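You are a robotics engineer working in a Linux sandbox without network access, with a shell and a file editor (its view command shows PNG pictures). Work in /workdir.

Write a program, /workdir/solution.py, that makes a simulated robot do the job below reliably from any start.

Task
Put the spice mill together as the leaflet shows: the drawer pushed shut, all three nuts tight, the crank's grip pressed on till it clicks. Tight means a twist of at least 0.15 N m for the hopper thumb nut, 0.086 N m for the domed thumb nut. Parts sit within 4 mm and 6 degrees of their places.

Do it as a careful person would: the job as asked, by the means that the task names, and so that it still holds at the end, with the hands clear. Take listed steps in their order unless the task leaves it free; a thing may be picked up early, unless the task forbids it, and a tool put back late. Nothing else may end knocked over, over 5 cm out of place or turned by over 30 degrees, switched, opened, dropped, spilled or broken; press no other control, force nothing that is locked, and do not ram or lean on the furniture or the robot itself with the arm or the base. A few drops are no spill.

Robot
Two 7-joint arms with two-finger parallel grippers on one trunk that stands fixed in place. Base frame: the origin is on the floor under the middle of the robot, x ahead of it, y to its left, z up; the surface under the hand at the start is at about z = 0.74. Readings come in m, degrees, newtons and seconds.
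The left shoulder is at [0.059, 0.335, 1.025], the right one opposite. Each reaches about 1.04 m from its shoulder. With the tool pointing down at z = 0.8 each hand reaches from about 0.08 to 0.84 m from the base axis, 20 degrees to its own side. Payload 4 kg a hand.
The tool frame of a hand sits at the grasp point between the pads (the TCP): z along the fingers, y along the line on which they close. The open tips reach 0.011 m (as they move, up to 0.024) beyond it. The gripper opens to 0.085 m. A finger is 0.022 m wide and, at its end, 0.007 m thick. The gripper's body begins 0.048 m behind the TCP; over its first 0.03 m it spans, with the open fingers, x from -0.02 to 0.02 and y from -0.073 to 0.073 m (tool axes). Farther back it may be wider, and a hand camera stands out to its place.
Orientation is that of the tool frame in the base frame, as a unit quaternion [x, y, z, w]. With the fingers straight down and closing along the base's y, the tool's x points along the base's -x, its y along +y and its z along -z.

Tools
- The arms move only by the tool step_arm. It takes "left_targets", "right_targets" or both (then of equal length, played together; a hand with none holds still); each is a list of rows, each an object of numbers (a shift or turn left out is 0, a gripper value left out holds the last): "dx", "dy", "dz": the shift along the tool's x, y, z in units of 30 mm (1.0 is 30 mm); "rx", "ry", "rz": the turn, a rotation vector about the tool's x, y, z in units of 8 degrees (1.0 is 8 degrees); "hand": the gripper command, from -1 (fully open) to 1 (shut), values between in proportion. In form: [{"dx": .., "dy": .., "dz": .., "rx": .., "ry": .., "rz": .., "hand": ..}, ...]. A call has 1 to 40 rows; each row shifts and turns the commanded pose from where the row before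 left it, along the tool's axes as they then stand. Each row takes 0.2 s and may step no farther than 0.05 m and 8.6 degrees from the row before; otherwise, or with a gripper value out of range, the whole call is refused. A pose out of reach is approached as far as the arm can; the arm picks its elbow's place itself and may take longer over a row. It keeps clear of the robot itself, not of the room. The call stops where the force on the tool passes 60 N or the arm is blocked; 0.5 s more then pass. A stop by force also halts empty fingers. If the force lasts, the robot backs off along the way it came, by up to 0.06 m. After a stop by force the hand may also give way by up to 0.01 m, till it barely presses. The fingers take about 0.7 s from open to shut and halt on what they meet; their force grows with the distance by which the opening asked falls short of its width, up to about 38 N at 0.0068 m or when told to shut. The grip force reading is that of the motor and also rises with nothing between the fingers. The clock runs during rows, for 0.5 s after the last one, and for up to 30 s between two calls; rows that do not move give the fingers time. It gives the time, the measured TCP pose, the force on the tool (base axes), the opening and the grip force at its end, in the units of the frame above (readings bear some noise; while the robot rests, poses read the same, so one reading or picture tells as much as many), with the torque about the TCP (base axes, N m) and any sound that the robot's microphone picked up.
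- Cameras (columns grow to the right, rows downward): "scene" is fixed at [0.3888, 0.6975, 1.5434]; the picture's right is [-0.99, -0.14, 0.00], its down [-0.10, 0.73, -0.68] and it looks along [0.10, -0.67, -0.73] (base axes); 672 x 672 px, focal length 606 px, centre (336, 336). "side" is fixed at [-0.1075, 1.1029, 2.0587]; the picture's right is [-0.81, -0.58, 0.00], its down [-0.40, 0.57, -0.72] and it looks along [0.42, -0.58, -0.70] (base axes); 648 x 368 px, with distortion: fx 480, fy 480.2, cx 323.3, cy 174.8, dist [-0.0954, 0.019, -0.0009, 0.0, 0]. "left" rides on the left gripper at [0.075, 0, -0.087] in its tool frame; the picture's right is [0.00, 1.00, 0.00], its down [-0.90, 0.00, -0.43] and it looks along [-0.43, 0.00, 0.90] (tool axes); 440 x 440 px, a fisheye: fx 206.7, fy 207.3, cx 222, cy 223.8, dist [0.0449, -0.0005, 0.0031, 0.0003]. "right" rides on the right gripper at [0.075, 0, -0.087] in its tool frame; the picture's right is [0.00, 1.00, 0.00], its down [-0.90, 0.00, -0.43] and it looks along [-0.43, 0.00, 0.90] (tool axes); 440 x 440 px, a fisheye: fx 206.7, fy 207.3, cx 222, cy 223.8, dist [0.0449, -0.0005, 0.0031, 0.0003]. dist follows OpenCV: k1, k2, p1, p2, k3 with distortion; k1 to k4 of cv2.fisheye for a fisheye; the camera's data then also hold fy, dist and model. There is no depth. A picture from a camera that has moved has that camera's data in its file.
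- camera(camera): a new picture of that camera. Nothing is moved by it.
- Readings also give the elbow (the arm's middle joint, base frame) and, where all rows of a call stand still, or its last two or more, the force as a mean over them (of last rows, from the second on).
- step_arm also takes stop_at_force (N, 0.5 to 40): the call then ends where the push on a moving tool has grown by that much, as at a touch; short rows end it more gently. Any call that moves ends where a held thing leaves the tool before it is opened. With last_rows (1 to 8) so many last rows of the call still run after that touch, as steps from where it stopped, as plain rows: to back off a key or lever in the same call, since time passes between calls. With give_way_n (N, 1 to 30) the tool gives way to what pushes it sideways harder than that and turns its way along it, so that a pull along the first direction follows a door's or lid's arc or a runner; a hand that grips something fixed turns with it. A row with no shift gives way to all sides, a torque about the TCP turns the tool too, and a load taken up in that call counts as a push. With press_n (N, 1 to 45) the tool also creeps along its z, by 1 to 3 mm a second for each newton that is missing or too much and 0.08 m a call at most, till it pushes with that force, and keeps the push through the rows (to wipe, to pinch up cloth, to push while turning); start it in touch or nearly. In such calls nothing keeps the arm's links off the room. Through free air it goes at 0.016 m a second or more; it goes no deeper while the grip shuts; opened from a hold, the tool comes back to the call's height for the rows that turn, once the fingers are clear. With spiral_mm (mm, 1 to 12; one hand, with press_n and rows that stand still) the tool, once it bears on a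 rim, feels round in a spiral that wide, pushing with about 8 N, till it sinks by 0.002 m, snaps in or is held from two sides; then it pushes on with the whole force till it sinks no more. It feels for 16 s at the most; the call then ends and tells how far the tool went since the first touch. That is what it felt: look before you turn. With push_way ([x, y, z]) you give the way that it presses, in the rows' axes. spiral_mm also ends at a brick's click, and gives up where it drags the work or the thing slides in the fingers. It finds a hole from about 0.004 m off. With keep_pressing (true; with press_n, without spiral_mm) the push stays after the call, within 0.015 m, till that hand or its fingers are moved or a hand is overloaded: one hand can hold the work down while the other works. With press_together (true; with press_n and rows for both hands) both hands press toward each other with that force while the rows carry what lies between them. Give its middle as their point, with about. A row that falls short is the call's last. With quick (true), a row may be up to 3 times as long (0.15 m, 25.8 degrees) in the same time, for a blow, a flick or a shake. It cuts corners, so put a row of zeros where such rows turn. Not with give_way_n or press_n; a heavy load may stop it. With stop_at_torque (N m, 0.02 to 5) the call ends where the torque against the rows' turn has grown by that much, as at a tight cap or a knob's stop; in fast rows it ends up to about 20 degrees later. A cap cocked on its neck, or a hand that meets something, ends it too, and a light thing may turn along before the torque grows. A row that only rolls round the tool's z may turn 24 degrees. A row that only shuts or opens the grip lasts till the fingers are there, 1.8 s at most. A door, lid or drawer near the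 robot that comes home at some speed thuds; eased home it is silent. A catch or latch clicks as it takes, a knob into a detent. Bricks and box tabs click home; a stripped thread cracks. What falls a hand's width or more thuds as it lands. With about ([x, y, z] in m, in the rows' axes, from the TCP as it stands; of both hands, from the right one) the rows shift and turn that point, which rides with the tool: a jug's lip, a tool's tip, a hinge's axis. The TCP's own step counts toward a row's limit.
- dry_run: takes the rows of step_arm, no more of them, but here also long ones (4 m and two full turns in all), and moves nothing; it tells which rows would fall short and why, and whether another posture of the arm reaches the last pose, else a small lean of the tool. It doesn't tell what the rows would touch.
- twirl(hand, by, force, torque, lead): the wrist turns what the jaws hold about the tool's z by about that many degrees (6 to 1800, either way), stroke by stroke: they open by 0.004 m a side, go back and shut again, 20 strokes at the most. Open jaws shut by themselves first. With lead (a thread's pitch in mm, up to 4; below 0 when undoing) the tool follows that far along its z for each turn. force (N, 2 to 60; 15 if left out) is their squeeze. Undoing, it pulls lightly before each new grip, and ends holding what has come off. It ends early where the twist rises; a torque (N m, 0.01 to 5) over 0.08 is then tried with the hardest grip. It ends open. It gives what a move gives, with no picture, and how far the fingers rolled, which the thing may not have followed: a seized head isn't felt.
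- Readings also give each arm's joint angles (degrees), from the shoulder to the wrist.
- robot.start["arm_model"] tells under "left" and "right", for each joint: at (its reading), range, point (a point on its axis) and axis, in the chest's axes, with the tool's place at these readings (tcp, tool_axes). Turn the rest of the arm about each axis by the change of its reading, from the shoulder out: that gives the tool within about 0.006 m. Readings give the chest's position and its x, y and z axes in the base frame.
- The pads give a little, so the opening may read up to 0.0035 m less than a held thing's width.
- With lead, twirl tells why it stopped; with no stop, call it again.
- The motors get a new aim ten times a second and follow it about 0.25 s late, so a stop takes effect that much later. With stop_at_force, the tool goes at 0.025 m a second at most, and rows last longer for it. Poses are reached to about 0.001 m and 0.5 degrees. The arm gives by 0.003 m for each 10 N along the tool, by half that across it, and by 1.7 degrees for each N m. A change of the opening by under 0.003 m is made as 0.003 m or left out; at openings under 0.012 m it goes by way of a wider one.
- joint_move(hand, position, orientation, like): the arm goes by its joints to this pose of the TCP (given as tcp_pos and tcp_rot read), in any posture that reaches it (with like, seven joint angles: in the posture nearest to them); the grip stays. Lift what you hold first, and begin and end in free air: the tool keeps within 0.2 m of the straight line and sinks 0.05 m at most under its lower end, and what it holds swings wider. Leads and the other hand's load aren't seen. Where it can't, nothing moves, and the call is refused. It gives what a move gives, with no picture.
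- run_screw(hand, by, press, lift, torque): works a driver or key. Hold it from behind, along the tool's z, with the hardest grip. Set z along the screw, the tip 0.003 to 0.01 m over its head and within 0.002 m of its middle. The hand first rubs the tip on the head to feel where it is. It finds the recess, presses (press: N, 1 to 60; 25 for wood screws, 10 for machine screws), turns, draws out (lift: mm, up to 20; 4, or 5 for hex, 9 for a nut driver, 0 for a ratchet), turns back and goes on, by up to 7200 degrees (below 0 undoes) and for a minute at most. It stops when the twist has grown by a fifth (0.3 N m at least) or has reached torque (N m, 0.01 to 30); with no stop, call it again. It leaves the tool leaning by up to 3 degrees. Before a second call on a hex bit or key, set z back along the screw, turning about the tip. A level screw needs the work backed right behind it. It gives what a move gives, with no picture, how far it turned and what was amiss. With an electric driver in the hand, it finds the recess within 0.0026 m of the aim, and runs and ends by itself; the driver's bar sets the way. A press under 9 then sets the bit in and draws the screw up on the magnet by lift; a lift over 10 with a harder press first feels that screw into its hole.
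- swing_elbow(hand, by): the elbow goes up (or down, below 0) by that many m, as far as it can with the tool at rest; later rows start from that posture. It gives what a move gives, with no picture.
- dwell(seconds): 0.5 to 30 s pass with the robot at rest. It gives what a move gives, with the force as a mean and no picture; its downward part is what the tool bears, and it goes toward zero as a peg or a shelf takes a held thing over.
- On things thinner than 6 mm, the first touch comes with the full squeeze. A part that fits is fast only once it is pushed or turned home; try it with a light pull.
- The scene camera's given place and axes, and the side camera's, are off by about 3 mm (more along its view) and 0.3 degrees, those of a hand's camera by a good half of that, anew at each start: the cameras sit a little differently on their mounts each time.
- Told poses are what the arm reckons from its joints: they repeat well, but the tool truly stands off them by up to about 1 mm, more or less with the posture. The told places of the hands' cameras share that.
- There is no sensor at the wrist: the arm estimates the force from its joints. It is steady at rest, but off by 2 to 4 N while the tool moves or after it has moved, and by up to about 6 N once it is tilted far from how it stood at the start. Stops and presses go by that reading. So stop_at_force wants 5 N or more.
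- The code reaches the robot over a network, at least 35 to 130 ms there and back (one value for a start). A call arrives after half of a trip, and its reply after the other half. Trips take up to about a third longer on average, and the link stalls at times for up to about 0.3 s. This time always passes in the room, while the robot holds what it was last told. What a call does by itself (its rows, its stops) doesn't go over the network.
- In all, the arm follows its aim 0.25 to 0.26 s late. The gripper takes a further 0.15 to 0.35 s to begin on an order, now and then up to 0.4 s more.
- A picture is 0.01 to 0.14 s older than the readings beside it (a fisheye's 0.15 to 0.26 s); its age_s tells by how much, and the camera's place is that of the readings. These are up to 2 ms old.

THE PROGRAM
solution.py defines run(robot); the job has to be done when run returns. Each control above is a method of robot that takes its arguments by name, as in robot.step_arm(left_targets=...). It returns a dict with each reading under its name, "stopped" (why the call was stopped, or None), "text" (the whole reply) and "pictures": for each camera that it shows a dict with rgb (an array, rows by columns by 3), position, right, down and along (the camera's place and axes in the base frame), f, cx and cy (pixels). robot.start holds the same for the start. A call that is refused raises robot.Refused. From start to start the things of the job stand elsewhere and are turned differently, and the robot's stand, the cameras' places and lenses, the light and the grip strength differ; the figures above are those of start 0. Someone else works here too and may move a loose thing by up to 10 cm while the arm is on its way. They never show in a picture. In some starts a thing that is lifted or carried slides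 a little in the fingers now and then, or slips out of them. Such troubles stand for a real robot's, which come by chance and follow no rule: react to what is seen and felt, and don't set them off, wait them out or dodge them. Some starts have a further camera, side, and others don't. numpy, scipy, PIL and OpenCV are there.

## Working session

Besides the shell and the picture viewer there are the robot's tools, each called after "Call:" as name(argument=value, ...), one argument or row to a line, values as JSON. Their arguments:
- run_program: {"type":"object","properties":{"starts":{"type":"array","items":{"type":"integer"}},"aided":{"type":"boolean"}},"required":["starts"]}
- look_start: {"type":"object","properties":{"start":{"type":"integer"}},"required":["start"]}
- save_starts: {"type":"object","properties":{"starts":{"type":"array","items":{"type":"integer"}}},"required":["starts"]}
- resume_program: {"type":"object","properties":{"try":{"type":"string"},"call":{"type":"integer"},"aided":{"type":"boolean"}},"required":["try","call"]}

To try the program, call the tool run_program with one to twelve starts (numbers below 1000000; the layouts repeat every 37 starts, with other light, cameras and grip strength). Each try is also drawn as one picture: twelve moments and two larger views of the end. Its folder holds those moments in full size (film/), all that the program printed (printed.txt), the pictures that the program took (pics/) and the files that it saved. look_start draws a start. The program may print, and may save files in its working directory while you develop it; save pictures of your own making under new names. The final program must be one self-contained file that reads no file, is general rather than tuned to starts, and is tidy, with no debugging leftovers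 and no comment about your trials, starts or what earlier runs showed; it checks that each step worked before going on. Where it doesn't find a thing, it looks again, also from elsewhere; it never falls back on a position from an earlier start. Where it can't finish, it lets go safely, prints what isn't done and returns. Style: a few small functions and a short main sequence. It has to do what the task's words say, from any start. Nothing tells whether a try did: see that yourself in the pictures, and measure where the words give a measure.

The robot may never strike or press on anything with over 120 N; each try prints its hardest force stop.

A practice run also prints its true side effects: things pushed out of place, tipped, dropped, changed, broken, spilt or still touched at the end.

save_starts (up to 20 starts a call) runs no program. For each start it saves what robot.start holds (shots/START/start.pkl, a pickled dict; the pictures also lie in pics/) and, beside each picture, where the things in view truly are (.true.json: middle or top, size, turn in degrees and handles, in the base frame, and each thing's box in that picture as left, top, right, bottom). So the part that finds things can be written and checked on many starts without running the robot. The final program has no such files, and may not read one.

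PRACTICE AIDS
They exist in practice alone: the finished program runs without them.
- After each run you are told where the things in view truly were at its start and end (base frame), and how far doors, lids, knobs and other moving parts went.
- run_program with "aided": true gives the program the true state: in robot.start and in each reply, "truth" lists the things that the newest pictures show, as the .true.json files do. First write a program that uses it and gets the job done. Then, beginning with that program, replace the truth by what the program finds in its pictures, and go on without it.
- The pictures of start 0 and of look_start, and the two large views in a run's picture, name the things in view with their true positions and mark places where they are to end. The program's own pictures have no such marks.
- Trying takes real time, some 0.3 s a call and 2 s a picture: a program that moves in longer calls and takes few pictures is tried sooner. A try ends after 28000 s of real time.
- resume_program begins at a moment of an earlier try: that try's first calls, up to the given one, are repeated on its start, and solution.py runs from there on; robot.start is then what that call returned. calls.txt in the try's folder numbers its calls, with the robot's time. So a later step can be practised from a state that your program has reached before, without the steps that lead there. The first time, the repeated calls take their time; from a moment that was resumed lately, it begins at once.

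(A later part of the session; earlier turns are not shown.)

```bash
cd /workdir; cat src/g_plan.py
```

```text
# ---------------------------------------------------------------- planning

SPARE_OPENING = 14


def effort(arm, thing, pose, hold, without=()):
    """How awkward it is for the arm to take or leave the thing at this pose; inf where it cannot."""
    bench, tool, opening = arm.bench, pose @ hold.pose, hold.width + SPARE_OPENING
    if not (arm.spans(tool) and arm.spans(shift(z=50) @ tool)
            and min(bench.headroom(tool, hold.width), bench.headroom(tool, opening)) > 0.7):
        return np.inf
    points = bench.obstacles(thing, bench.board, *bench.riders(thing), *without).data
    gap = min(hand_gap(shift(z=height) @ tool, opening, points) for height in (0, 25, 50))
    joints = arm.solve(tool) if gap > 2.5 else None
    if joints is None or arm.solve(shift(z=50) @ tool) is None:
        return np.inf
    return (joints[6] / 100) ** 2 + (joints[4] / 80) ** 2 + max(0, 30 - joints[3]) / 15 + 12 / min(gap, 15) + unease(tool, hold)


def unease(tool, hold):
    """Leaning hands and short lines of touch make a hold less sure."""
    return ((180 - tilt_of(tool)) / 30) ** 2 + 10 * tool[2, 1] ** 2 + 30 / hold.length


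def easiest(arm, thing, poses, hold, without=()):
    return min(((effort(arm, thing, pose, hold, without), pose) for pose in poses), key=first)


def grasps(bench, thing, holds):
    """The cost, arm, hold and pose (one that looks the same) of each way to take the thing; the surest come first."""
    options = [(unease(tool, hold), hold, pose) for pose, hold in itertools.product(thing.alike(thing.pose), holds)
               if (tool := pose @ hold.pose)[2, 2] < -0.53 and abs(tool[2, 1]) < 0.45]
    for (_, hold, pose), arm in itertools.product(sorted(options, key=first), bench.arms):
        cost = effort(arm, thing, pose, hold)
        if cost < np.inf:
            yield cost, arm, hold, pose


def plan_mounting(bench, thing, goals):
    """The arm, hold, pose and goal for taking an upright thing straight to one of the goals; or None."""
    plans = [(np.inf,)]
    for arm, hold in itertools.product(bench.arms, thing.holds[:None if thing is bench.case else 1 + thing.period // 360]):
        taking, pose = easiest(arm, thing, thing.alike(thing.pose), hold)
        if taking < np.inf:
            leaving, goal = easiest(arm, thing, goals, hold, [bench.case, *bench.riders(bench.case)])
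            blind = thing.name == "drawer" and hold.pose[1, 0] > 0
            plans.append((taking + 2 * leaving + 4 * blind, arm, hold, pose, goal))
    return min(plans, key=first)[1:] or None


def in_the_way(site, points, margin=0):
    """Which points lie where the case stands, and which where the drawer is brought up to it."""
    x, y, _ = np.transpose(apply(inv(site), points))
    return np.maximum(abs(x), abs(y)) < 72 + margin, (abs(x) < 60 + margin) & (y < -60) & (y > -215 - margin)


def free_spots(bench, thing):
    """Places on the board to set a thing down; first those that are roomy, near and in reach of both arms."""
    spots = apply(bench.board.pose, grid(range(-140, 141, 14), range(-275, 276, 14)) + 12 * Z)
    free = bench.obstacles(thing, bench.board).query(spots + 10 * Z)[0] - thing.radius
    edge = cloud(((bench.board.shape, tuple(bench.board.pose.ravel())),)).query(spots)[0] - thing.radius
    stretch = np.max([arm.stretch(spots + (WRIST + 60) * Z) for arm in bench.arms], 0)
    cost = (np.maximum(0, stretch - 660) / 25 + np.maximum(0, 60 - free) / 10 + np.maximum(0, 30 - edge) / 10
            + np.linalg.norm(spots - thing.pose[:3, 3], axis=1) / 300)
    usable = (free > 15) & (edge > 10)
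    if bench.site is not None and thing is not bench.case:
        usable &= ~in_the_way(bench.site, spots, thing.elbowroom + 4)[0] & ~in_the_way(bench.site, spots, thing.radius + 10)[1]
    return spots[usable][np.argsort(cost[usable])]


@functools.cache
def holds_to_leave(thing, tilt):
    """The holds in which the thing can be set down at this tilt, each with its unease there."""
    rest = turn(Y, tilt)
    floor = apply(rest, thing.shape.edges[:, 0])[:, 2].min()
    return {hold: unease(tool, hold) for hold in thing.holds if (tool := rest @ hold.pose)[2, 2] < -0.53
            and apply(tool, box_corners(hand_boxes(hold.width)))[..., 2].min() > floor + 0.7}


def is_progress(bench, thing, pose):
    """Whether the thing can go on from this pose: to its seat if it is upright, else to stand upright."""
    site = bench.case.pose if bench.site is None else bench.site
    if bench.site is not None and np.any(in_the_way(site, apply(pose, thing.shape.skin), 4)):
        return False
    with supposing({thing: pose, bench.case: site}):
        if tilt_of(pose) < 1:
            return plan_mounting(bench, thing, [site @ seat for seat in thing.seats[::1 + len(thing.seats) // 8]]) is not None
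        holds = [hold for hold in holds_to_leave(thing, 0) if (pose @ hold.pose)[2, 2] < -0.6]
        return any(effort(arm, thing, pose, hold) < np.inf for hold in holds[::1 + len(holds) // 7] for arm in bench.arms)


def resting_place(arm, thing, hold, tilt, spots, onward=True):
    """A pose at this tilt, on the first of the spots that suits, in which the arm can leave the thing; or None."""
    bench = arm.bench
    for spot in spots:
        poses = [bench.resting(thing, around @ turn(Y, tilt) @ shift(*-thing.core)) for around in all_round(shift(*spot), 20)]
        options = [(effort(arm, thing, pose, hold), pose) for pose in poses if arm.spans(pose @ hold.pose) and bench.room(thing, pose) > 10]
        for cost, pose in sorted(options, key=first):
            if cost < np.inf and (not onward or is_progress(bench, thing, pose)):
                return pose
    return None


def plan_move(bench, thing):
    """The arm, hold, pose and goal for taking a thing to a free spot, upright or else on its side; or None."""
    spots = free_spots(bench, thing)
    for tilt in thing.tilts[:2]:
        holds, best = holds_to_leave(thing, tilt), {}
        for _, arm, hold, pose in sorted(itertools.islice(grasps(bench, thing, holds), 120), key=lambda way: way[0] + holds[way[2]]):
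            best.setdefault((arm, hold), pose)
        for some, count in ((spots[:12:4], 12), (spots[12::len(spots) // 25 + 1], 6)):
            for (arm, hold), pose in list(best.items())[:count]:
                goal = resting_place(arm, thing, hold, tilt, some)
                if goal is not None:
                    return arm, hold, pose, goal
    return None


def plan_push(bench, out):
    """An arm that can push the drawer home from so far out, and the pose of its shut hand at the end; or None twice."""
    case, points = bench.case.pose, bench.obstacles(bench.things["drawer"]).data
    arms = sorted(bench.arms, key=lambda arm: arm.aim is arm.home)
    for slant, lean, side, arm in itertools.product((0, 18, -18, 32, -32), (20, 8, 35), (1, -1), arms):
        home = (case @ shift(0, -76, 31.5) @ turn(Y, slant) @ shift(z=-2.5) @ turn(X, lean) @ turn(Z, 90 * side) @ DOWN
                @ shift(11 * side, 0, -18))
        way = [shift(*case[:3, :3] @ (0, -y, z)) @ home for y, z in ((0, 0), (out + 12, 0), (out + 12, 50))]
        if all(arm.solve(tool) is not None and hand_gap(tool, 0, points) > 3 for tool in way):
            return arm, home
    return None, None


def plan_steadying(bench, crank):
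    """The cost, arm and pose for keeping the crank's end between the fingers while the other hand is on the nut."""
    points, plans = bench.obstacles(*bench.riders(bench.case)).data, [(np.inf, None, None)]
    for arm, lean in itertools.product(bench.arms, (60, 48, 72)):
        tool = crank @ shift(CRANK_PIN) @ turn(Y, lean) @ turn(Z, 180) @ DOWN @ shift(z=8 - tip_reach(22))
        joints = [arm.solve(tool @ shift(z=-back)) for back in (0, 35)]
        if (all(angles is not None for angles in joints) and hand_gap(tool @ shift(z=-35), 40, points) > 15
                and arm.partner.spans(shift(*crank[:3, 3] + 90 * Z) @ DOWN)):
            plans.append((abs(joints[0][4]) / 100 + abs(joints[0][6]) / 200 - arm.side * crank[1, 0] + abs(lean - 60) / 8, arm, tool))
    return min(plans, key=first)


def plan_crank(bench):
    """The cost and seat of a crank that can be steadied; best toward a corner, where a press will not tip the mill."""
    return min(((plan_steadying(bench, bench.case.pose @ seat)[0] + abs(wrap(heading(seat[:3, 0]) - 45, 90)) / 20, seat)
                for seat in all_round(shift(z=DECK + CRANK_SEAT))), key=first)


def possible_sites(bench):
    """The cost of each pose for the case, the pose, the parts that have to make way, and those that crowd it."""
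    case, drawer = bench.case, bench.things["drawer"]
    skins = {thing: apply(thing.pose, thing.shape.skin[::5]) for thing in bench.standing(case)}
    skins[bench.board] = skins[bench.board][skins[bench.board][:, 2] > BOARD_TOP + 1]
    cores = {part: (apply(part.pose, part.core), part.elbowroom) for part in bench.parts if part in skins}
    marks = np.array([[0, 0, 190], [STUD, STUD, 130], [-STUD, -STUD, 130], [0, -185, 100]]) + WRIST * Z
    spots = grid(range(-90, 91, 15), range(-210, 211, 15)) + 12 * Z
    for site in [case.pose] + [site for spot in spots for site in all_round(bench.board.pose @ shift(*spot))]:
        stretch = np.array([arm.stretch(apply(site, marks)) for arm in bench.arms])
        reached, moved = (stretch > 330) & (stretch < 715), site is not case.pose
        if reached[:, 0].all() and reached.any(0).all() and np.all(np.abs(apply(inv(bench.board.pose), site[:3, 3])[:2]) < (115, 250)):
            near, blockers = [part for part in cores if in_the_way(site, *cores[part])[0]], []
            for thing, skin in skins.items():
                under, before = in_the_way(site, skin, 44 if thing is bench.leaflet else 4)
                if ((under.any() or thing in near) and (moved or thing is bench.leaflet)) or (before.any() and thing is not drawer):
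                    blockers.append(thing)
            cost = sum(1 + thing.radius / 40 for thing in blockers) + (~reached).sum(0) @ [0, 0.2, 0.2, 0.3]
            cost += moved * (1.5 + np.linalg.norm(site[:3, 3] - case.pose[:3, 3]) / 200 + abs(rotvec(site @ inv(case.pose))[2]) / 300)
            if bench.board not in blockers and bench.leaflet not in blockers:
                yield cost + max(0, stretch[:, 0].max() - 660) / 100, site, blockers, near


def plan_site(bench):
    """Where the case is to stand so that the hands reach it and the drawer can go in; and the parts in the way."""
    case, drawer = bench.case, bench.things["drawer"]
    can_take = functools.cache(lambda thing: any(grasps(bench, thing, thing.holds)))
    for _, site, blockers, near in sorted(possible_sites(bench), key=first):
        if all(map(can_take, blockers + near)):
            with supposing(dict.fromkeys(blockers)):
                if site is not case.pose and not plan_mounting(bench, case, [site]):
                    continue
                with supposing({case: site}):
                    if plan_crank(bench)[0] < np.inf and any(effort(arm, drawer, site @ drawer.seats[0], hold, [case]) < np.inf
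                                                             for arm in bench.arms for hold in drawer.holds[:2]):
                        return site, blockers
    raise Trouble("there is no room for the case")
```

```bash
cd /workdir; cat src/h_skills.py
```

```text
# ---------------------------------------------------------------- looking round

def take_turn(arm, opening):
    if not arm.partner.busy:
        arm.partner.park()
    arm.set_fingers(opening)


def tour(arm, spots):
    """The views from above the spots."""
    take_turn(arm, FULL_OPENING)
    views, lowest = [], arm.bench.obstacles(arm.bench.leaflet).data[:, 2].max() + 50
    for x, y, z in spots:
        goal = shift(x, y, max(z, lowest)) @ turn(Z, 90 * arm.side) @ DOWN @ shift(-75)
        goal[1, 3] = np.clip(goal[1, 3], -430, 430)
        nearer = (shift(-back) @ goal for back in range(0, 400, 15))
        arm.go(next((pose for pose in nearer if arm.solve(pose) is not None), goal))
        views.append(arm.look())
    return views


def tour_board(arm, aside=0):
    spots = [(x + aside, (y + aside) * arm.side - 10, 165) for x, y in ((-85, 275), (125, 275), (125, 90), (-85, 90))]
    return tour(arm, apply(arm.bench.board.pose, spots))


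def find_furniture(bench, aside):
    """Finds the board and the leaflet, tunes the cameras, and gives the close views of the board."""
    views = {arm: [] for arm in bench.arms}
    for arm in bench.arms:
        arm.set_fingers(FULL_OPENING)
        views[arm].append(arm.look())
    for arm in bench.arms:
        arm.settle(arm.home, arm.solve(arm.home))
    for arm in bench.arms:
        views[arm] += tour(arm, [(540 + aside, 80 + 110 * arm.side, 1050)])
    find_board(bench, sum(views.values(), []))
    for arm in bench.arms:
        views[arm] += tour_board(arm, aside)
        arm.calibrate(views[arm])
        cast = colour_cast(bench, views[arm])
        arm.cast += cast
        for view in views[arm]:
            view.tint -= cast
    bench.board.pose = fit(bench.board.shape, bench.board.pose, sum(views.values(), []), [8, 8, 0.01, 0.01, 0.01, 2])
    find_leaflet(bench, sum(views.values(), []))
    return [view for some in views.values() for view in some[1:]]


def peek(bench, points, eyes):
    """A view of the points, past the fingers, from one of the eyes, the earlier ones preferred; or None."""
    options = []
    for (rank, eye), lean, yaw in itertools.product(enumerate(eyes), (0, 20, 40), range(0, 360, 30)):
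        rays = unit(points - eye)
        tool = shift(*eye) @ turn(unit(np.cross(rays.mean(0), Z)), lean) @ turn(Z, yaw) @ DOWN @ shift(*-CAMERA_MOUNT[:3, 3])
        askew = np.degrees(np.arccos(rays @ (tool @ CAMERA_MOUNT)[:3, 2])).max()
        if askew < 48 and hand_gap(tool, FULL_OPENING, np.concatenate([eye + far * rays for far in range(50, 141, 6)])) > 3:
            options += [(rank + (askew + lean) / 25 + 0.5 * (arm.aim is arm.home), arm, tool)
                        for arm in bench.arms if arm.spans(tool)]
    for _, arm, tool in sorted(options, key=first):
        if bench.clearance(tool, FULL_OPENING) > 22 and arm.solve(tool) is not None:
            take_turn(arm, FULL_OPENING)
            arm.go(tool)
            return arm.look()
    return None


def peek_round(bench, spot):
    """Close views of a spot from up to three sides."""
    points = spot + grid(*[(-20, 0, 20)] * 2)
    views = [peek(bench, points, [spot + apply(turn(Z, side + aside), (far, 0, high))
                                  for far, high in ((70, 130), (110, 170)) for aside in (0, 30, -30)])
             for side in (90, 180, 270)]
    return [view for view in views if view]


def look_closer(bench, thing, poses, views):
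    """Decides from close views at which of the poses, if any, the thing is."""
    found, taken = [(0, None)], np.array([apply(other.pose, other.core) for other in bench.standing(thing)])
    for pose in poses:
        thing.pose, spot = pose, apply(pose, thing.core)
        if np.linalg.norm(taken - spot, axis=1).min() < 12:
            continue
        views = views + peek_round(bench, spot)
        found.append(match(bench, thing, spot, views, 12))
        if found[-1][0] > PLAIN:
            break
    adopt(bench, thing, *max(found, key=first), views)


def survey(bench):
    """Looks the table over: is all where it was, and where is what is missing?"""
    aside, case = next(bench.asides), bench.case
    if bench.leaflet.pose is None:
        views = find_furniture(bench, aside)
    else:
        views = [view for arm in bench.arms for view in tour_board(arm, aside)]
        find_sheet(bench.board, [bench.board.pose], views, 42, 7)
    before = {thing: thing.pose for thing in (case, *bench.parts) if thing.seat is None}
    for thing, pose in before.items():
        if pose is not None and not confirm(bench, thing, nearest_views(bench, thing, pose[:3, 3], views), PLAIN):
            bench.put(thing, None)
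    doubts = {}
    for thing, pose in before.items():
        if thing.pose is None:
            spots = [*likely_spots(bench, thing, views), *([] if pose is None else [apply(pose, thing.core)])]
            doubts[thing] = search(bench, thing, spots, views)
        if case.pose is None:
            bench.put(case, before[case])
            raise Trouble("the case was not found")
        if thing is case and pose is not None:  # from above, its sides look much alike
            bench.put(case, max(all_round(case.pose, 90), key=lambda turned: turned[:3, 0] @ pose[:3, 0]))
    for thing, poses in doubts.items():
        if poses:
            look_closer(bench, thing, poses, views)


# ---------------------------------------------------------------- taking and leaving things

DITHER = [(0.42 * np.sqrt(k) * np.cos(2.4 * k), 0.42 * np.sqrt(k) * np.sin(2.4 * k)) for k in range(30)]


def sight(arm, thing, views=()):
    """Looks at a thing from where the hand is, to learn just where it stands."""
    views = [*views, arm.look()]
    if arm.held:
        refit(arm, views[-1])
    if not confirm(arm.bench, thing, views):
        thing.seat = thing.seat if thing.turned else None
        raise Trouble(f"the {thing.name} is not where it was")
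    return views


def refit(arm, view, lifted=True):
    """Corrects how the load sits in the hand; once lifted it can only sink, and swing about the line between the pads."""
    thing, before = arm.held, view.tool @ arm.in_hand
    pads = shift(*apply(view.tool, (tip_reach(arm.opening) - 6) * Z)) @ turn(Z, heading(view.tool[:3, 1]) - 90)
    lever = apply(inv(pads) @ before, thing.shape.middle)[0]
    slack = [0.1, 0.01, 2, 0.01, 0.2 + abs(lever) / 10, 0.01] if lifted else [1, 0.2, 0.01, 0.01, 0.01, 0.01]
    slips = [(0, 0), *itertools.product((2, 5), {0, np.clip(round(lever / 20), -1, 1) * 5})][:None if lifted else 1]
    poses = [fit(thing.shape, pads @ shift(z=-sink) @ turn(Y, swing) @ inv(pads) @ before, [view], slack, (), (3, 2, 2, 1.5), pads)
             for sink, swing in slips]
    arm.in_hand = inv(view.tool) @ max(poses, key=lambda pose: support(thing.shape, pose, [view])[0] + 0.05 * (pose is poses[0]))
    arm.check_load()


def reseat(bench, part, views):
    """Learns from the views just how a mounted part sits in the case."""
    pose = fit(part.shape, part.pose, views, [2, 2, 0.01, 0.01, 0.01, 3 if part.period else 0.01],
               bench.hiders(part, part.pose), (3, 2, 2, 1.5))
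    part.pose, part.seat = pose, inv(bench.case.pose) @ pose


def come_down(arm, thing, hold):
    """Brings the open hand round a thing, by sight."""
    take_turn(arm, hold.width + SPARE_OPENING)
    arm.go(shift(z=50) @ thing.pose @ hold.pose)
    before, views = thing.pose, sight(arm, thing)
    if np.linalg.norm(thing.pose[:3, 3] - before[:3, 3]) > 6 and effort(arm, thing, thing.pose, hold) == np.inf:
        raise Trouble(f"the {thing.name} has moved")
    arm.line(shift(z=22) @ thing.pose @ hold.pose, 12)
    sight(arm, thing, views)
    tool = thing.pose @ hold.pose
    tool = shift(z=max(0, 0.7 - arm.bench.headroom(tool, hold.width))) @ tool
    if not arm.line(tool, 5, stop_at_force=7):
        raise Trouble(f"the fingers met something at the {thing.name}")
    arm.settle(tool)


def pick(arm, thing, hold, pose):
    arm.bench.put(thing, pose)
    come_down(arm, thing, hold)
    arm.set_fingers(0)
    if not max(2, hold.width - 5) < arm.opening < hold.width + 3:
        raise Trouble(f"the fingers did not close on the {thing.name}")
    arm.held, arm.hold, arm.in_hand = thing, hold, inv(arm.pose) @ thing.pose
    arm.in_hand[1, 3] = inv(hold.pose)[1, 3]
    refit(arm, arm.look(), lifted=False)
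    arm.rise(15, 5)
    refit(arm, arm.look())


def put_down(arm, goal):
    """Leaves the load at goal and looks how it has come to stand."""
    bench, thing = arm.bench, arm.held
    arm.go(shift(z=14) @ goal @ inv(arm.in_hand), 12)
    refit(arm, arm.look())
    arm.line(shift(z=5) @ goal @ inv(arm.in_hand), 5)
    arm.line(shift(z=-1) @ goal @ inv(arm.in_hand), 2, stop_at_force=5)
    arm.release()
    arm.withdraw()
    bench.put(thing, goal)
    sight(arm, thing)


def with_neighbours(bench, thing):
    """The thing and then the loose parts close to it."""
    gaps = [(np.linalg.norm(apply(part.pose, part.shape.skin) - apply(thing.pose, thing.core), axis=1).min(), part)
            for part in bench.parts if part is not thing and part.pose is not None and part.seat is None]
    return [thing] + [part for gap, part in sorted(gaps, key=first) if gap < thing.radius + 60]


def set_aside(bench, wanted):
    """Takes a thing to a free spot; where the hand cannot get at it, it takes a neighbour away instead."""
    for thing in with_neighbours(bench, wanted):
        plan = plan_move(bench, thing)
        if plan:
            arm, hold, pose, goal = plan
            pick(arm, thing, hold, pose)
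            return put_down(arm, goal)
    raise Trouble(f"there is no way to take hold of the {wanted.name}")


def fetch(bench, thing):
    """Picks a part up for one of its seats, after standing it up within reach if need be; gives the arm and the seat."""
    if thing.pose is None:
        raise Trouble(f"the {thing.name} was not found")
    for _ in range(6):
        plan = tilt_of(thing.pose) < 2.5 and plan_mounting(bench, thing, [bench.case.pose @ seat for seat in thing.seats])
        if plan:
            arm, hold, pose, goal = plan
            pick(arm, thing, hold, pose)
            return arm, inv(bench.case.pose) @ goal
        set_aside(bench, thing)
    raise Trouble(f"the {thing.name} could not be made ready")


def sink(arm, seat, feel):
    """Lets the load down, with feel in a spiral wherever it is held up; gives how far over its seat it stays."""
    def height():
        return (inv(arm.bench.case.pose @ seat) @ arm.load)[2, 3]

    before = np.inf
    while 2.5 < height() < before - 1.5:
        arm.rise(-2 - height(), 2, stop_at_force=5)
        before = height()
        if feel and before > 2.5:
            arm.follow([arm.aim] * 3, press_n=8, spiral_mm=3)
    return height()


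def lower(arm, seat):
    """Brings the load to its seat by sight and feel; gives the seat. A spiral would only turn the crank under the grip."""
    bench, thing, crank = arm.bench, arm.held, arm.bench.things["crank"]
    on_crank, height = thing.name == "grip", thing.entry + 1

    def over(x, y, z):
        return bench.case.pose @ shift(x, y, z) @ seat @ inv(arm.in_hand)

    arm.go(over(0, 0, thing.entry + 30), 12)
    sight(arm, bench.case)
    arm.line(over(0, 0, thing.entry + 5), 10)
    for x, y in DITHER[:None if on_crank else 6]:
        views = sight(arm, bench.case)
        if on_crank:
            reseat(bench, crank, views)
            seat = shift(*apply(crank.seat, (CRANK_PIN, 0, 7)) - seat[:3, 3]) @ seat
        arm.settle(over(x, y, height + 2))
        height = sink(arm, seat, not on_crank)
        if height < 2.5:
            return seat
        arm.rise(5)
    arm.rise(thing.entry + 10 - height, 5)
    raise Trouble(f"the {thing.name} did not go down on its seat")


def leave(arm, seat):
    """Lets go of a mounted part and looks that it stays on its seat."""
    bench, thing = arm.bench, arm.held
    arm.release()
    thing.seat = seat
    arm.rise(50, 10)
    if best_fit(bench, thing, [bench.case.pose @ seat], sight(arm, bench.case), (3, 2, 1.5))[0] < 0.15:
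        thing.seat = thing.pose = None
        raise Trouble(f"the {thing.name} is not on its seat")


def look_on_seat(bench, thing):
    """A part that is nowhere on the table may have dropped on its seat."""
    pose = bench.case.pose @ thing.seats[0]
    views = peek_round(bench, apply(pose, thing.core))
    if views and confirm(bench, bench.case, views) and best_fit(bench, thing, [pose], views, (3, 2, 1.5))[0] > 0.46:
        thing.pose, thing.seat = pose, thing.seats[0]


def mount(bench, thing):
    if thing.pose is None:
        look_on_seat(bench, thing)
    if thing.seat is None:
        arm, seat = fetch(bench, thing)
        leave(arm, lower(arm, seat))


def let_go(bench):
    """Frees both hands: a load is set down, fingers are opened and drawn back."""
    for arm in sorted(bench.arms, key=lambda arm: tilt_of(arm.pose), reverse=True):
        if arm.held:
            arm.rise(30, 10)
            thing, hold = arm.held, dataclasses.replace(arm.hold, pose=inv(arm.in_hand))
            spots = free_spots(bench, thing)[:60:4]
            goals = (resting_place(arm, thing, hold, tilt, spots, onward)
                     for onward in (thing is not bench.case, False) for tilt in thing.tilts)
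            put_down(arm, next((goal for goal in goals if goal is not None), bench.resting(thing, thing.pose)))
        elif arm.aim is not arm.home:
            arm.set_fingers(min(FULL_OPENING, arm.opening + 10))
            arm.withdraw()
```

```bash
cd /workdir; cat src/i_steps.py; cat tools/harness.py
```

```text
# ---------------------------------------------------------------- the steps of the leaflet

FRONT, SHUT = np.array([0, -58.5, 30]), shift(0, -6, FLOOR)


def find_parts(bench):
    for _ in range(3):
        survey(bench)
        if all(part.pose is not None for part in bench.parts):
            break


def view_front(bench, pose, spots, sideways):
    """A view of the side of the case that is its front if it has this pose; None if no hand gets there."""
    eyes = [FRONT + (x, -out, up) for out, up in spots for x in sideways]
    return peek(bench, apply(pose, [FRONT + (x, -5, -5) for x in range(-54, 55, 9)]), apply(pose, eyes))


def openness(view, pose):
    """How much darker the middle of the front is than the ends of the walls beside it."""
    def shade(xs):
        points = apply(pose, [(x, FRONT[1], z) for x in xs for z in range(14, 36, 2)])
        return np.log(np.median(view.image[view.index(view.project(points))][:, 0]) + 5)
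    return max(shade(side * np.arange(50, 57)) - shade(side * np.arange(38, 45)) for side in (-1, 1))


def find_front(bench):
    case, signs = bench.case, []
    for spin in (0, 180):
        view = view_front(bench, case.pose @ turn(Z, spin), ((130, 125), (110, 150), (160, 165), (80, 150), (110, 200)),
                          (0, 40, -40, 80, -80))
        signs.append(openness(view, case.pose @ turn(Z, spin)) if view and confirm(bench, case, [view]) else None)
    if signs == [None, None]:
        raise Trouble("the sides of the case could not be seen")
    bench.put(case, case.pose @ turn(Z, 180 * np.argmax([0.3 if sign is None else sign for sign in signs])))


def place_case(bench):
    """Sees to it that the case stands in reach, with room before its open side."""
    find_front(bench)
    for _ in range(10):
        bench.site, blockers = plan_site(bench)
        if blockers:
            set_aside(bench, blockers[0])
        elif bench.site is bench.case.pose:
            return
        else:
            arm, hold, pose, goal = plan_mounting(bench, bench.case, [bench.site])
            pick(arm, bench.case, hold, pose)
            put_down(arm, goal)
    raise Trouble("no room could be made before the case")


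def insert_drawer(bench):
    case, drawer = bench.case, bench.things["drawer"]
    if bench.site is None or np.abs(case.pose - bench.site).max() > 20:
        place_case(bench)
    arm, _ = fetch(bench, drawer)

    def at(y, x=0.0, z=0.0):
        return case.pose @ shift(x, y, FLOOR + 2.2 + z) @ inv(arm.in_hand)

    arm.go(at(-135), 8)
    for x, z in ((0, 0), (0, 2), (1.2, 0.5), (-1.2, 0.5), (0, -1.5), (0, 4)):
        for _ in range(2):
            sight(arm, case)
            arm.settle(at(-127, x, z))
        free = arm.line(at(-108, x, z), 3, stop_at_force=6)
        sight(arm, case)
        if free and (inv(case.pose) @ arm.load)[1, 3] > -110:
            break
        arm.line(at(-132), 5)
    else:
        raise Trouble("the drawer did not go into the case")
    for y in (-85, -48):
        arm.line(at(y), 4, stop_at_force=8)
        sight(arm, case)
    drawer.seat = inv(case.pose) @ arm.load
    arm.release()
    arm.rise(60, 10)
    bench.site = None


def drawer_out(bench):
    """Looks how far the drawer stands out of the case."""
    case, drawer = bench.case, bench.things["drawer"]
    view = view_front(bench, case.pose, ((110, 150), (70, 160), (30, 190)), (100, -100, 140, -140, 50, -50))
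    if view is None or not confirm(bench, case, [view]):
        raise Trouble("the front of the case could not be seen")
    hiders = bench.hiders(drawer, case.pose)
    out = max(np.arange(-1, 80), key=lambda y: support(drawer.shape, case.pose @ shift(y=-y) @ SHUT, [view], hiders)[0])
    drawer.seat = shift(y=-out) @ SHUT
    bench.put(case, case.pose)
    return out


def shut_drawer(bench):
    """Pushes the knob with the edge of the shut fingers till the drawer is seen to be home."""
    for _ in range(4):
        out = drawer_out(bench)
        if out < 2:
            return
        arm, home = plan_push(bench, out)
        if arm is None:
            break
        outward = -bench.case.pose[:3, 1]
        take_turn(arm, 0)
        arm.go(shift(*(out + 12) * outward) @ home, 10)
        arm.line(shift(*-3 * outward) @ home, 4, stop_at_force=8)
        arm.line(shift(*25 * outward) @ home, 10)
        bench.things["drawer"].seat = SHUT
        bench.put(bench.case, bench.case.pose)
    raise Trouble("the drawer is not shut")


def bear_on(arm, nut):
    """A stroke under a firm push, which keeps the spindle from turning through all its play in the crank."""
    arm.roll([(-90 - arm.side * arm.joints[6]) / 12] * 12)
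    arm.settle(arm.aim)
    arm.set_fingers(0)
    arm.follow([arm.aim] * 6, press_n=18)
    start, angles = arm.pose, [0, *range(0, min(200, 2140 - int(nut.turned)) + 1, 10)]
    free = arm.follow([start @ turn(Z, angle) for angle in angles], press_n=18, stop_at_torque=0.3)
    arm.settle(arm.pose)
    arm.set_fingers(nut.width + 10)
    return (rotvec(inv(start) @ arm.pose)[2] + 30) % 360 - 30, not free


def follow_nut(arm, nut, rolled):
    """Notes how far the nut has gone down its thread, and centres the open hand on it again."""
    nut.turned += rolled
    nut.seat = shift(z=-min(THREAD, nut.turned / 360)) @ nut.seats[0]
    nut.pose = at_height(nut.pose, (arm.bench.case.pose @ nut.seat)[2, 3])
    arm.settle(shift(*(nut.pose @ nut.holds[0].pose)[:3, 3]) @ turn(Z, lean_and_yaw(arm.pose)[3]) @ DOWN)


def tighten(arm, nut, torque, on_spindle=False):
    """Runs a nut down its thread till it takes the torque, and checks that it is down and turns no more."""
    _, nut.pose = easiest(arm, nut, nut.alike(nut.pose), nut.holds[0])
    come_down(arm, nut, nut.holds[0])
    arm.set_fingers(nut.width - 3)
    arm.follow([arm.aim @ turn(Z, 6 * k) for k in range(6)], press_n=4)
    for _ in range(12):
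        rolled, tight = arm.twirl(580, torque)
        follow_nut(arm, nut, rolled)
        if tight and rolled < 15 and nut.turned > 1600:
            arm.rise(50, 10)
            return
        while on_spindle and not tight and 1650 < nut.turned < 2120:
            rolled, tight = bear_on(arm, nut)
            follow_nut(arm, nut, rolled)
    raise Trouble(f"the {nut.name} did not get tight")


def fit_nut(bench, nut):
    mount(bench, nut)
    arm = min(bench.arms, key=lambda arm: easiest(arm, nut, nut.alike(nut.pose), nut.holds[0])[0] + (arm.aim is arm.home))
    tighten(arm, nut, 0.2)


def square_spindle(bench, seat):
    """Pinches the spindle's square and turns it to suit the crank's seat; learns just where the spindle stands."""
    case, spindle = bench.case, bench.things["spindle"]
    hold = shift(z=64 + tip_reach(7)) @ DOWN
    _, arm, yaw = min(((abs(joints[6]) + 50 * (arm.aim is arm.home), arm, yaw) for arm in bench.arms
                       for yaw in heading(seat[:3, 0]) + np.arange(0, 360, 90)
                       if (joints := arm.solve(shift(z=30) @ spindle.pose @ turn(Z, yaw - heading(spindle.seat[:3, 0])) @ hold)) is not None),
                      key=first, default=(0, None, 0))
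    if arm is None:
        raise Trouble("no hand reaches the spindle")

    def pinch(spin, up=0):
        return case.pose @ shift(*spindle.seat[:3, 3] + up * Z) @ turn(Z, yaw + spin) @ hold

    take_turn(arm, 18)
    arm.go(pinch(0, 25))
    reseat(bench, spindle, sight(arm, case))
    arm.line(pinch(0), 5, stop_at_force=6)
    for spin in (0, 45, 22, -22):
        arm.line(pinch(spin))
        arm.set_fingers(0)
        arm.follow([arm.aim] * 3)
        if arm.opening < 7.9:
            break
        arm.set_fingers(18)
    arm.line(pinch(0))
    arm.set_fingers(18)
    arm.rise(25)
    spindle.seat = shift(*spindle.seat[:3, 3]) @ turn(Z, yaw)
    reseat(bench, spindle, sight(arm, case))


def fit_crank(bench):
    crank, (cost, seat) = bench.things["crank"], plan_crank(bench)
    if cost == np.inf:
        raise Trouble("no hand could steady the crank")
    if crank.seat is None and crank.pose is not None:
        square_spindle(bench, seat)
    crank.seats = [shift(*bench.things["spindle"].seat[:2, 3]) @ seat]
    mount(bench, crank)


def read_crank(bench):
    """Looks where the crank points."""
    case, crank = bench.case, bench.things["crank"]
    eyes = [(x, y, z) for z in (165, 200) for x, y in ((60, 70), (60, -70), (130, 0), (-20, 0))]
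    view = peek(bench, apply(crank.pose, grid(range(0, 100, 12), (-10, 10))), apply(crank.pose, eyes))
    if view is None or not confirm(bench, case, [view]):
        raise Trouble("the crank could not be seen")
    crank.pose = max(all_round(crank.pose, 3), key=lambda pose: support(crank.shape, pose, [view])[0])
    reseat(bench, crank, [view])


def fit_dome(bench):
    """Screws the domed nut on while the other hand keeps the crank, and with it the spindle, from turning."""
    dome = bench.things["domed nut"]
    dome.seats = all_round(shift(*bench.things["spindle"].seat[:2, 3], DOME_SEAT + THREAD))
    mount(bench, dome)
    read_crank(bench)
    _, arm, tool = plan_steadying(bench, bench.things["crank"].pose)
    if arm is None:
        raise Trouble("no hand reaches the crank's end")
    take_turn(arm, 40)
    arm.go(tool @ shift(z=-35))
    if not arm.line(tool, 6, stop_at_force=7):
        raise Trouble("the fingers met the crank")
    arm.set_fingers(22)
    arm.busy = True
    try:
        tighten(arm.partner, dome, 0.15, on_spindle=True)
    finally:
        arm.busy = False
    arm.partner.park()
    arm.set_fingers(40)
    arm.withdraw()


def press_grip(bench, grip):
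    """Presses on the grip with the shut fingers till it snaps, then lifts the crank's end by as much as it gave."""
    hold = grip.holds[0]
    _, pose, arm = min(((cost + (arm.aim is arm.home), pose, arm) for arm in bench.arms
                        for cost, pose in [easiest(arm, grip, grip.alike(grip.pose), hold)]), key=first)
    on_top = shift(z=35 - grip.tips + tip_reach(0) - tip_reach(hold.width)) @ pose @ hold.pose
    take_turn(arm, 0)
    arm.go(shift(z=10) @ on_top, 5)
    arm.rise(-20, 2, stop_at_force=5)
    for force in range(12, 40, 6):
        if "snap" not in bench.sounds:
            arm.follow([arm.aim] * 8, press_n=force)
    sag = np.clip(on_top[2, 3] - arm.pose[2, 3], 0, 6)
    arm.rise(18, 6)
    arm.set_fingers(hold.width + SPARE_OPENING)
    arm.settle(shift(z=25) @ pose @ hold.pose)
    arm.rise(-25 - sag, 5, stop_at_force=7)
    arm.set_fingers(0)
    arm.rise(sag, 1, stop_at_force=8)
    arm.set_fingers(hold.width + SPARE_OPENING)
    arm.rise(50, 10)


def fit_grip(bench):
    crank, grip = bench.things["crank"], bench.things["grip"]
    read_crank(bench)
    grip.seats = all_round(crank.seat @ shift(CRANK_PIN, 0, 7))
    if grip.seat is not None:
        grip.seat, grip.pose = grip.seats[0], bench.case.pose @ grip.seats[0]
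    bench.sounds = ""
    mount(bench, grip)
    press_grip(bench, grip)
    if "snap" not in bench.sounds:
        raise Trouble("the grip did not click")


def on(name, action):
    return lambda bench: action(bench, bench.things[name])


STEPS = {
    "find the parts": find_parts,
    "stand the case in reach": place_case,
    "slide the drawer in": insert_drawer,
    "push the drawer shut": shut_drawer,
    "set the grinding ring in": on("ring", mount),
    "set the spindle in": on("spindle", mount),
    "set the hopper on": on("hopper", mount),
    "tighten the first hopper nut": on("first nut", fit_nut),
    "tighten the second hopper nut": on("second nut", fit_nut),
    "set the crank on": fit_crank,
    "tighten the domed nut": fit_dome,
    "press the grip on": fit_grip,
    "see that the drawer is still shut": shut_drawer,
}


def stand_clear(bench):
    for arm in bench.arms:
        arm.park()


def succeeds(robot, bench, *actions):
    try:
        for action in actions:
            action(bench)
    except (Trouble, robot.Refused) as trouble:
        print("Trouble:", trouble)
        return False
    return True


def carry_out(robot, bench, step):
    """Does a step; after a trouble it frees the hands, looks the table over anew and tries again."""
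    return succeeds(robot, bench, step) or any(succeeds(robot, bench, let_go, survey, step) for _ in range(9))


def run(robot):
    bench, left = Bench(robot), list(STEPS)
    while left and carry_out(robot, bench, STEPS[left[0]]):
        left.pop(0)
    if not any(succeeds(robot, bench, let_go, stand_clear) for _ in range(3)):
        left.append("take the hands clear")
    print("Not done: " + "; ".join(left) if left else "The spice mill is put together.")


# ================================================================ practice harness
import sys, pickle, base64, time, traceback
np.set_printoptions(precision=1, suppress=True, linewidth=200)
NAMES = {'case': 'mill case', 'drawer': 'mill drawer', 'ring': 'grinding ring', 'spindle': 'mill spindle', 'hopper': 'hopper',
         'crank': 'mill crank', 'first nut': 'hopper thumb nut', 'second nut': 'hopper thumb nut', 'domed nut': 'domed thumb nut',
         'grip': 'crank grip', 'board': 'grey work board', 'leaflet': 'leaflet'}
class Proxy:
    def __init__(s, robot):
        s._r, s.n, s.start, s.Refused, s.t = robot, 0, dict(robot.start), robot.Refused, 0
        s.truth = robot.start.get('truth'); s.calls = open('calllog.txt', 'w', buffering=1)
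    def __getattr__(s, k):
        f = getattr(s._r, k)
        def call(**kw):
            s.n += 1
            try: r = f(**kw)
            except s.Refused as e:
                s.calls.write(f'{s.n} {k} REFUSED {e}\n'); raise
            s.t = r.get('time', s.t); s.last = r
            if r.get('truth'): s.truth = r['truth']
            h = kw.get('hand') or kw.get('camera') or ('left' if 'left_targets' in kw else 'right')
            o = {a: (len(b) if isinstance(b, list) and a.endswith('targets') else b) for a, b in kw.items() if a not in ('position', 'orientation', 'like')}
            if k == 'dry_run': s.calls.write(f'{s.n} dry {r["text"][:200]!r}\n')
            elif h + '_tcp_pos' in r:
                s.calls.write(f'{s.n} {s.t} {k} {o} p={np.array(r[h+"_tcp_pos"])*1000} w={r[h+"_grip_width"]*1000:.1f} F={r[h+"_ft_force"]} T={r[h+"_wrist_torque"]} j={np.round(r[h+"_joint angles"]).astype(int)} {r["stopped"] or ""} {[(a, r[a]) for a in r if not a.startswith(("left_", "right_", "chest", "text", "pictures", "truth", "time", "stopped", "left j", "right j"))] or ""}\n')
            return r
        return call
_look = Arm.look
VIEWS = []
def look(self):
    v = _look(self); p = self.robot.last['pictures'][self.name]; v.n = self.robot.n
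    ok, jpg = cv2.imencode('.png', p['rgb'])
    pickle.dump(dict(pic={k: x for k, x in p.items() if k != 'rgb'}, png=jpg, tool=v.tool, mount=self.mount, opening=self.opening, hand=self.name,
                     poses={k: t.pose for k, t in self.bench.things.items()}, held=self.held and self.held.name, in_hand=self.in_hand, truth=self.robot.last.get('truth')),
                open(f'v{v.n:04d}.pkl', 'wb'))
    return v
Arm.look = look
def P(pose):
    return 'None' if pose is None else f'{pose[:3,3]} yaw {heading(pose[:3,0]):.1f} tilt {tilt_of(pose):.1f}' + (f' to {heading(pose[:3,2]):.0f}' if tilt_of(pose) > 0.3 else '')
def say(*a): print(f'[{ROBOT.n} {ROBOT.t:.0f}s]', *a, flush=True)
def ckpt(bench, tag, left):
    d = dict(n=ROBOT.n, start={k: ROBOT.start[k] for k in ('arm_model', 'chest axes', 'chest position')}, left=left, site=bench.site,
             things={k: {a: b for a, b in vars(t).items() if a in ('pose', 'seat', 'seats', 'turned')} for k, t in bench.things.items()},
             arms={a.name: dict(aim=None if a.aim is a.home else a.aim, mount=a.mount, cast=a.cast, held=a.held and a.held.name, in_hand=a.in_hand, hold=a.hold and vars(a.hold)) for a in bench.arms})
    pickle.dump(d, open(f'ck_{tag}.pkl', 'wb')); say('checkpoint', tag)
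def truth_list():
    return [t for t in ROBOT.truth or [] if abs(t['centre'][1]) < 0.5]
def true_of(t, pose=None):
    c = apply(t.pose if pose is None else pose, t.shape.middle); m = [x for x in truth_list() if x['name'] == NAMES[t.name]]
    return min(m, key=lambda x: np.linalg.norm(np.array(x['centre']) * 1000 - c)) if m else None
def err(t):
    x = t.pose is not None and true_of(t)
    if not x: return ''
    return f"err {apply(t.pose, t.shape.middle) - np.array(x['centre']) * 1000} tilt {x['tilt']}" + (f" dyaw {wrap(heading(t.pose[:3, 0]) - x['yaw'], t.period):.1f}" if t.period else f" yaw {x['yaw']}")
def wrapped(name):
    def deco(g):
        f = globals()[name]; globals()[name] = lambda *a, **k: g(f, *a, **k)
    return deco
LAST = {}
@wrapped('best_fit')
def _(f, *a):
    r = f(*a); LAST['score'] = r[0]; return r
@wrapped('confirm')
def _(f, bench, thing, views, *a):
    old = thing.pose; r = f(bench, thing, views, *a)
    say('confirm', thing.name, '%.2f' % LAST['score'], 'moved', thing.pose[:3, 3] - old[:3, 3], '%.1f' % np.linalg.norm(rotvec(thing.pose @ inv(old))), err(thing), '' if r else 'FAILED'); return r
@wrapped('search')
def _(f, bench, thing, spots, views):
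    r = f(bench, thing, spots, views)
    say('search', thing.name, P(thing.pose), '%.2f' % LAST['adopt'], err(thing), [p[:3, 3] for p in r] or ''); return r
@wrapped('adopt')
def _(f, bench, thing, score, pose, views):
    f(bench, thing, score, pose, views); LAST['adopt'] = score
@wrapped('look_closer')
def _(f, bench, thing, poses, views):
    f(bench, thing, poses, views); say('closer', thing.name, P(thing.pose), '%.2f' % LAST['adopt'], err(thing))
@wrapped('find_sheet')
def _(f, thing, guesses, views, *a):
    f(thing, guesses, views, *a); say('sheet', thing.name, P(thing.pose), '%.2f' % support(thing.shape, thing.pose, views)[0])
@wrapped('refit')
def _(f, arm, view, **k):
    old, t = arm.in_hand, arm.held; f(arm, view, **k)
    say('in hand', t.name, arm.in_hand[:3, 3] - old[:3, 3], rotvec(arm.in_hand @ inv(old)), 'support %.2f %d' % support(t.shape, view.tool @ arm.in_hand, [view]), 'w %.1f' % arm.opening, err(t))
@wrapped('reseat')
def _(f, bench, part, views):
    f(bench, part, views); say('reseat', part.name, P(part.seat), 'support %.2f %d' % support(part.shape, part.pose, views, bench.hiders(part, part.pose)), err(part))
@wrapped('openness')
def _(f, *a):
    r = f(*a); say('openness %.2f' % r); return r
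@wrapped('drawer_out')
def _(f, bench):
    r = f(bench); say('drawer out', r, err(bench.things['drawer'])); return r
@wrapped('leave')
def _(f, arm, seat):
    t, b = arm.held, arm.bench; say('leave', t.name, 'at', P(inv(b.case.pose @ seat) @ arm.load)); f(arm, seat)
    say('left', t.name, 'credit %.2f' % LAST['score'], err(t))
@wrapped('sink')
def _(f, arm, seat, feel):
    r = f(arm, seat, feel); say('sink', arm.held.name, '%.1f' % r); return r
@wrapped('read_crank')
def _(f, bench):
    f(bench); y = {t['name']: t for t in truth_list()}
    if 'mill spindle' in y and 'mill crank' in y: say('OFFSET %.0f' % wrap(y['mill spindle']['yaw'] - y['mill crank']['yaw'], 90), 'tilts', y['mill spindle']['tilt'], y['mill crank']['tilt'])
@wrapped('tighten')
def _(f, arm, nut, *a, **k):
    f(arm, nut, *a, **k); say('TIGHT', nut.name, nut.turned)
@wrapped('sight')
def _(f, *a):
    r = f(*a); LAST['view'] = r[-1]; return r
@wrapped('plan_site')
def _(f, bench):
    t0 = time.process_time(); r = f(bench); say('plan_site', 'stay' if r[0] is bench.case.pose else P(r[0]), [t.name for t in r[1]], '%.0fs' % (time.process_time() - t0)); return r
@wrapped('plan_move')
def _(f, bench, thing):
    t0 = time.process_time(); r = f(bench, thing)
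    if r is None: say('plan_move', thing.name, 'NONE', '%.0fs' % (time.process_time() - t0)); return r
    a, h, p, g = r; w = h.width; h = h.pose
    say('plan_move', thing.name, a.name, 'from', P(p), 'to', P(g), 'leans %.0f %.0f w %.0f' % (180 - tilt_of(p @ h), 180 - tilt_of(g @ h), w), '%.0fs' % (time.process_time() - t0)); return r
@wrapped('pick')
def _(f, arm, thing, hold, pose):
    say('pick', thing.name, arm.name, P(pose)); f(arm, thing, hold, pose)
def traced(step):
    def call(*a):
        try: return step(*a)
        except (Trouble, ROBOT.Refused) as e:
            say('TROUBLE', e, [f.name for f in traceback.extract_tb(e.__traceback__) if f.name not in ('_', '<lambda>', 'call')]); raise
    return call
let_go, survey, stand_clear = traced(let_go), traced(survey), traced(stand_clear)
def begin(robot):
    global ROBOT
    sys.stdout = open('log.txt', 'w', buffering=1)
    ROBOT = Proxy(robot)
    d = CKPT and pickle.loads(base64.b64decode(CKPT))
    if d: ROBOT.start.update(d['start']); ROBOT.n = d['n']
    bench = Bench(ROBOT); left = list(STEPS)
    if d:
        left, bench.site = d['left'], d['site']
        for k, v in d['things'].items(): vars(bench.things[k]).update(v)
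        for a in bench.arms:
            vars(a).update(d['arms'][a.name]); a.held = a.held and bench.things[a.held]; a.hold = a.hold and Hold(**a.hold)
            if a.aim is None: a.aim = a.home
    return bench, left
def steps(bench, left, until=None):
    while left and left[0] != until:
        say('STEP', left[0])
        if not carry_out(ROBOT, bench, traced(STEPS[left[0]])): say('GAVE UP', left[0]); return False
        left.pop(0); ckpt(bench, '%02d' % (len(STEPS) - len(left)), left)
    return True
def run(robot):
    bench, left = begin(robot)
    try: main(bench, left)
    except Exception: say('CRASH'); traceback.print_exc(file=sys.stdout)
    say('END')
```

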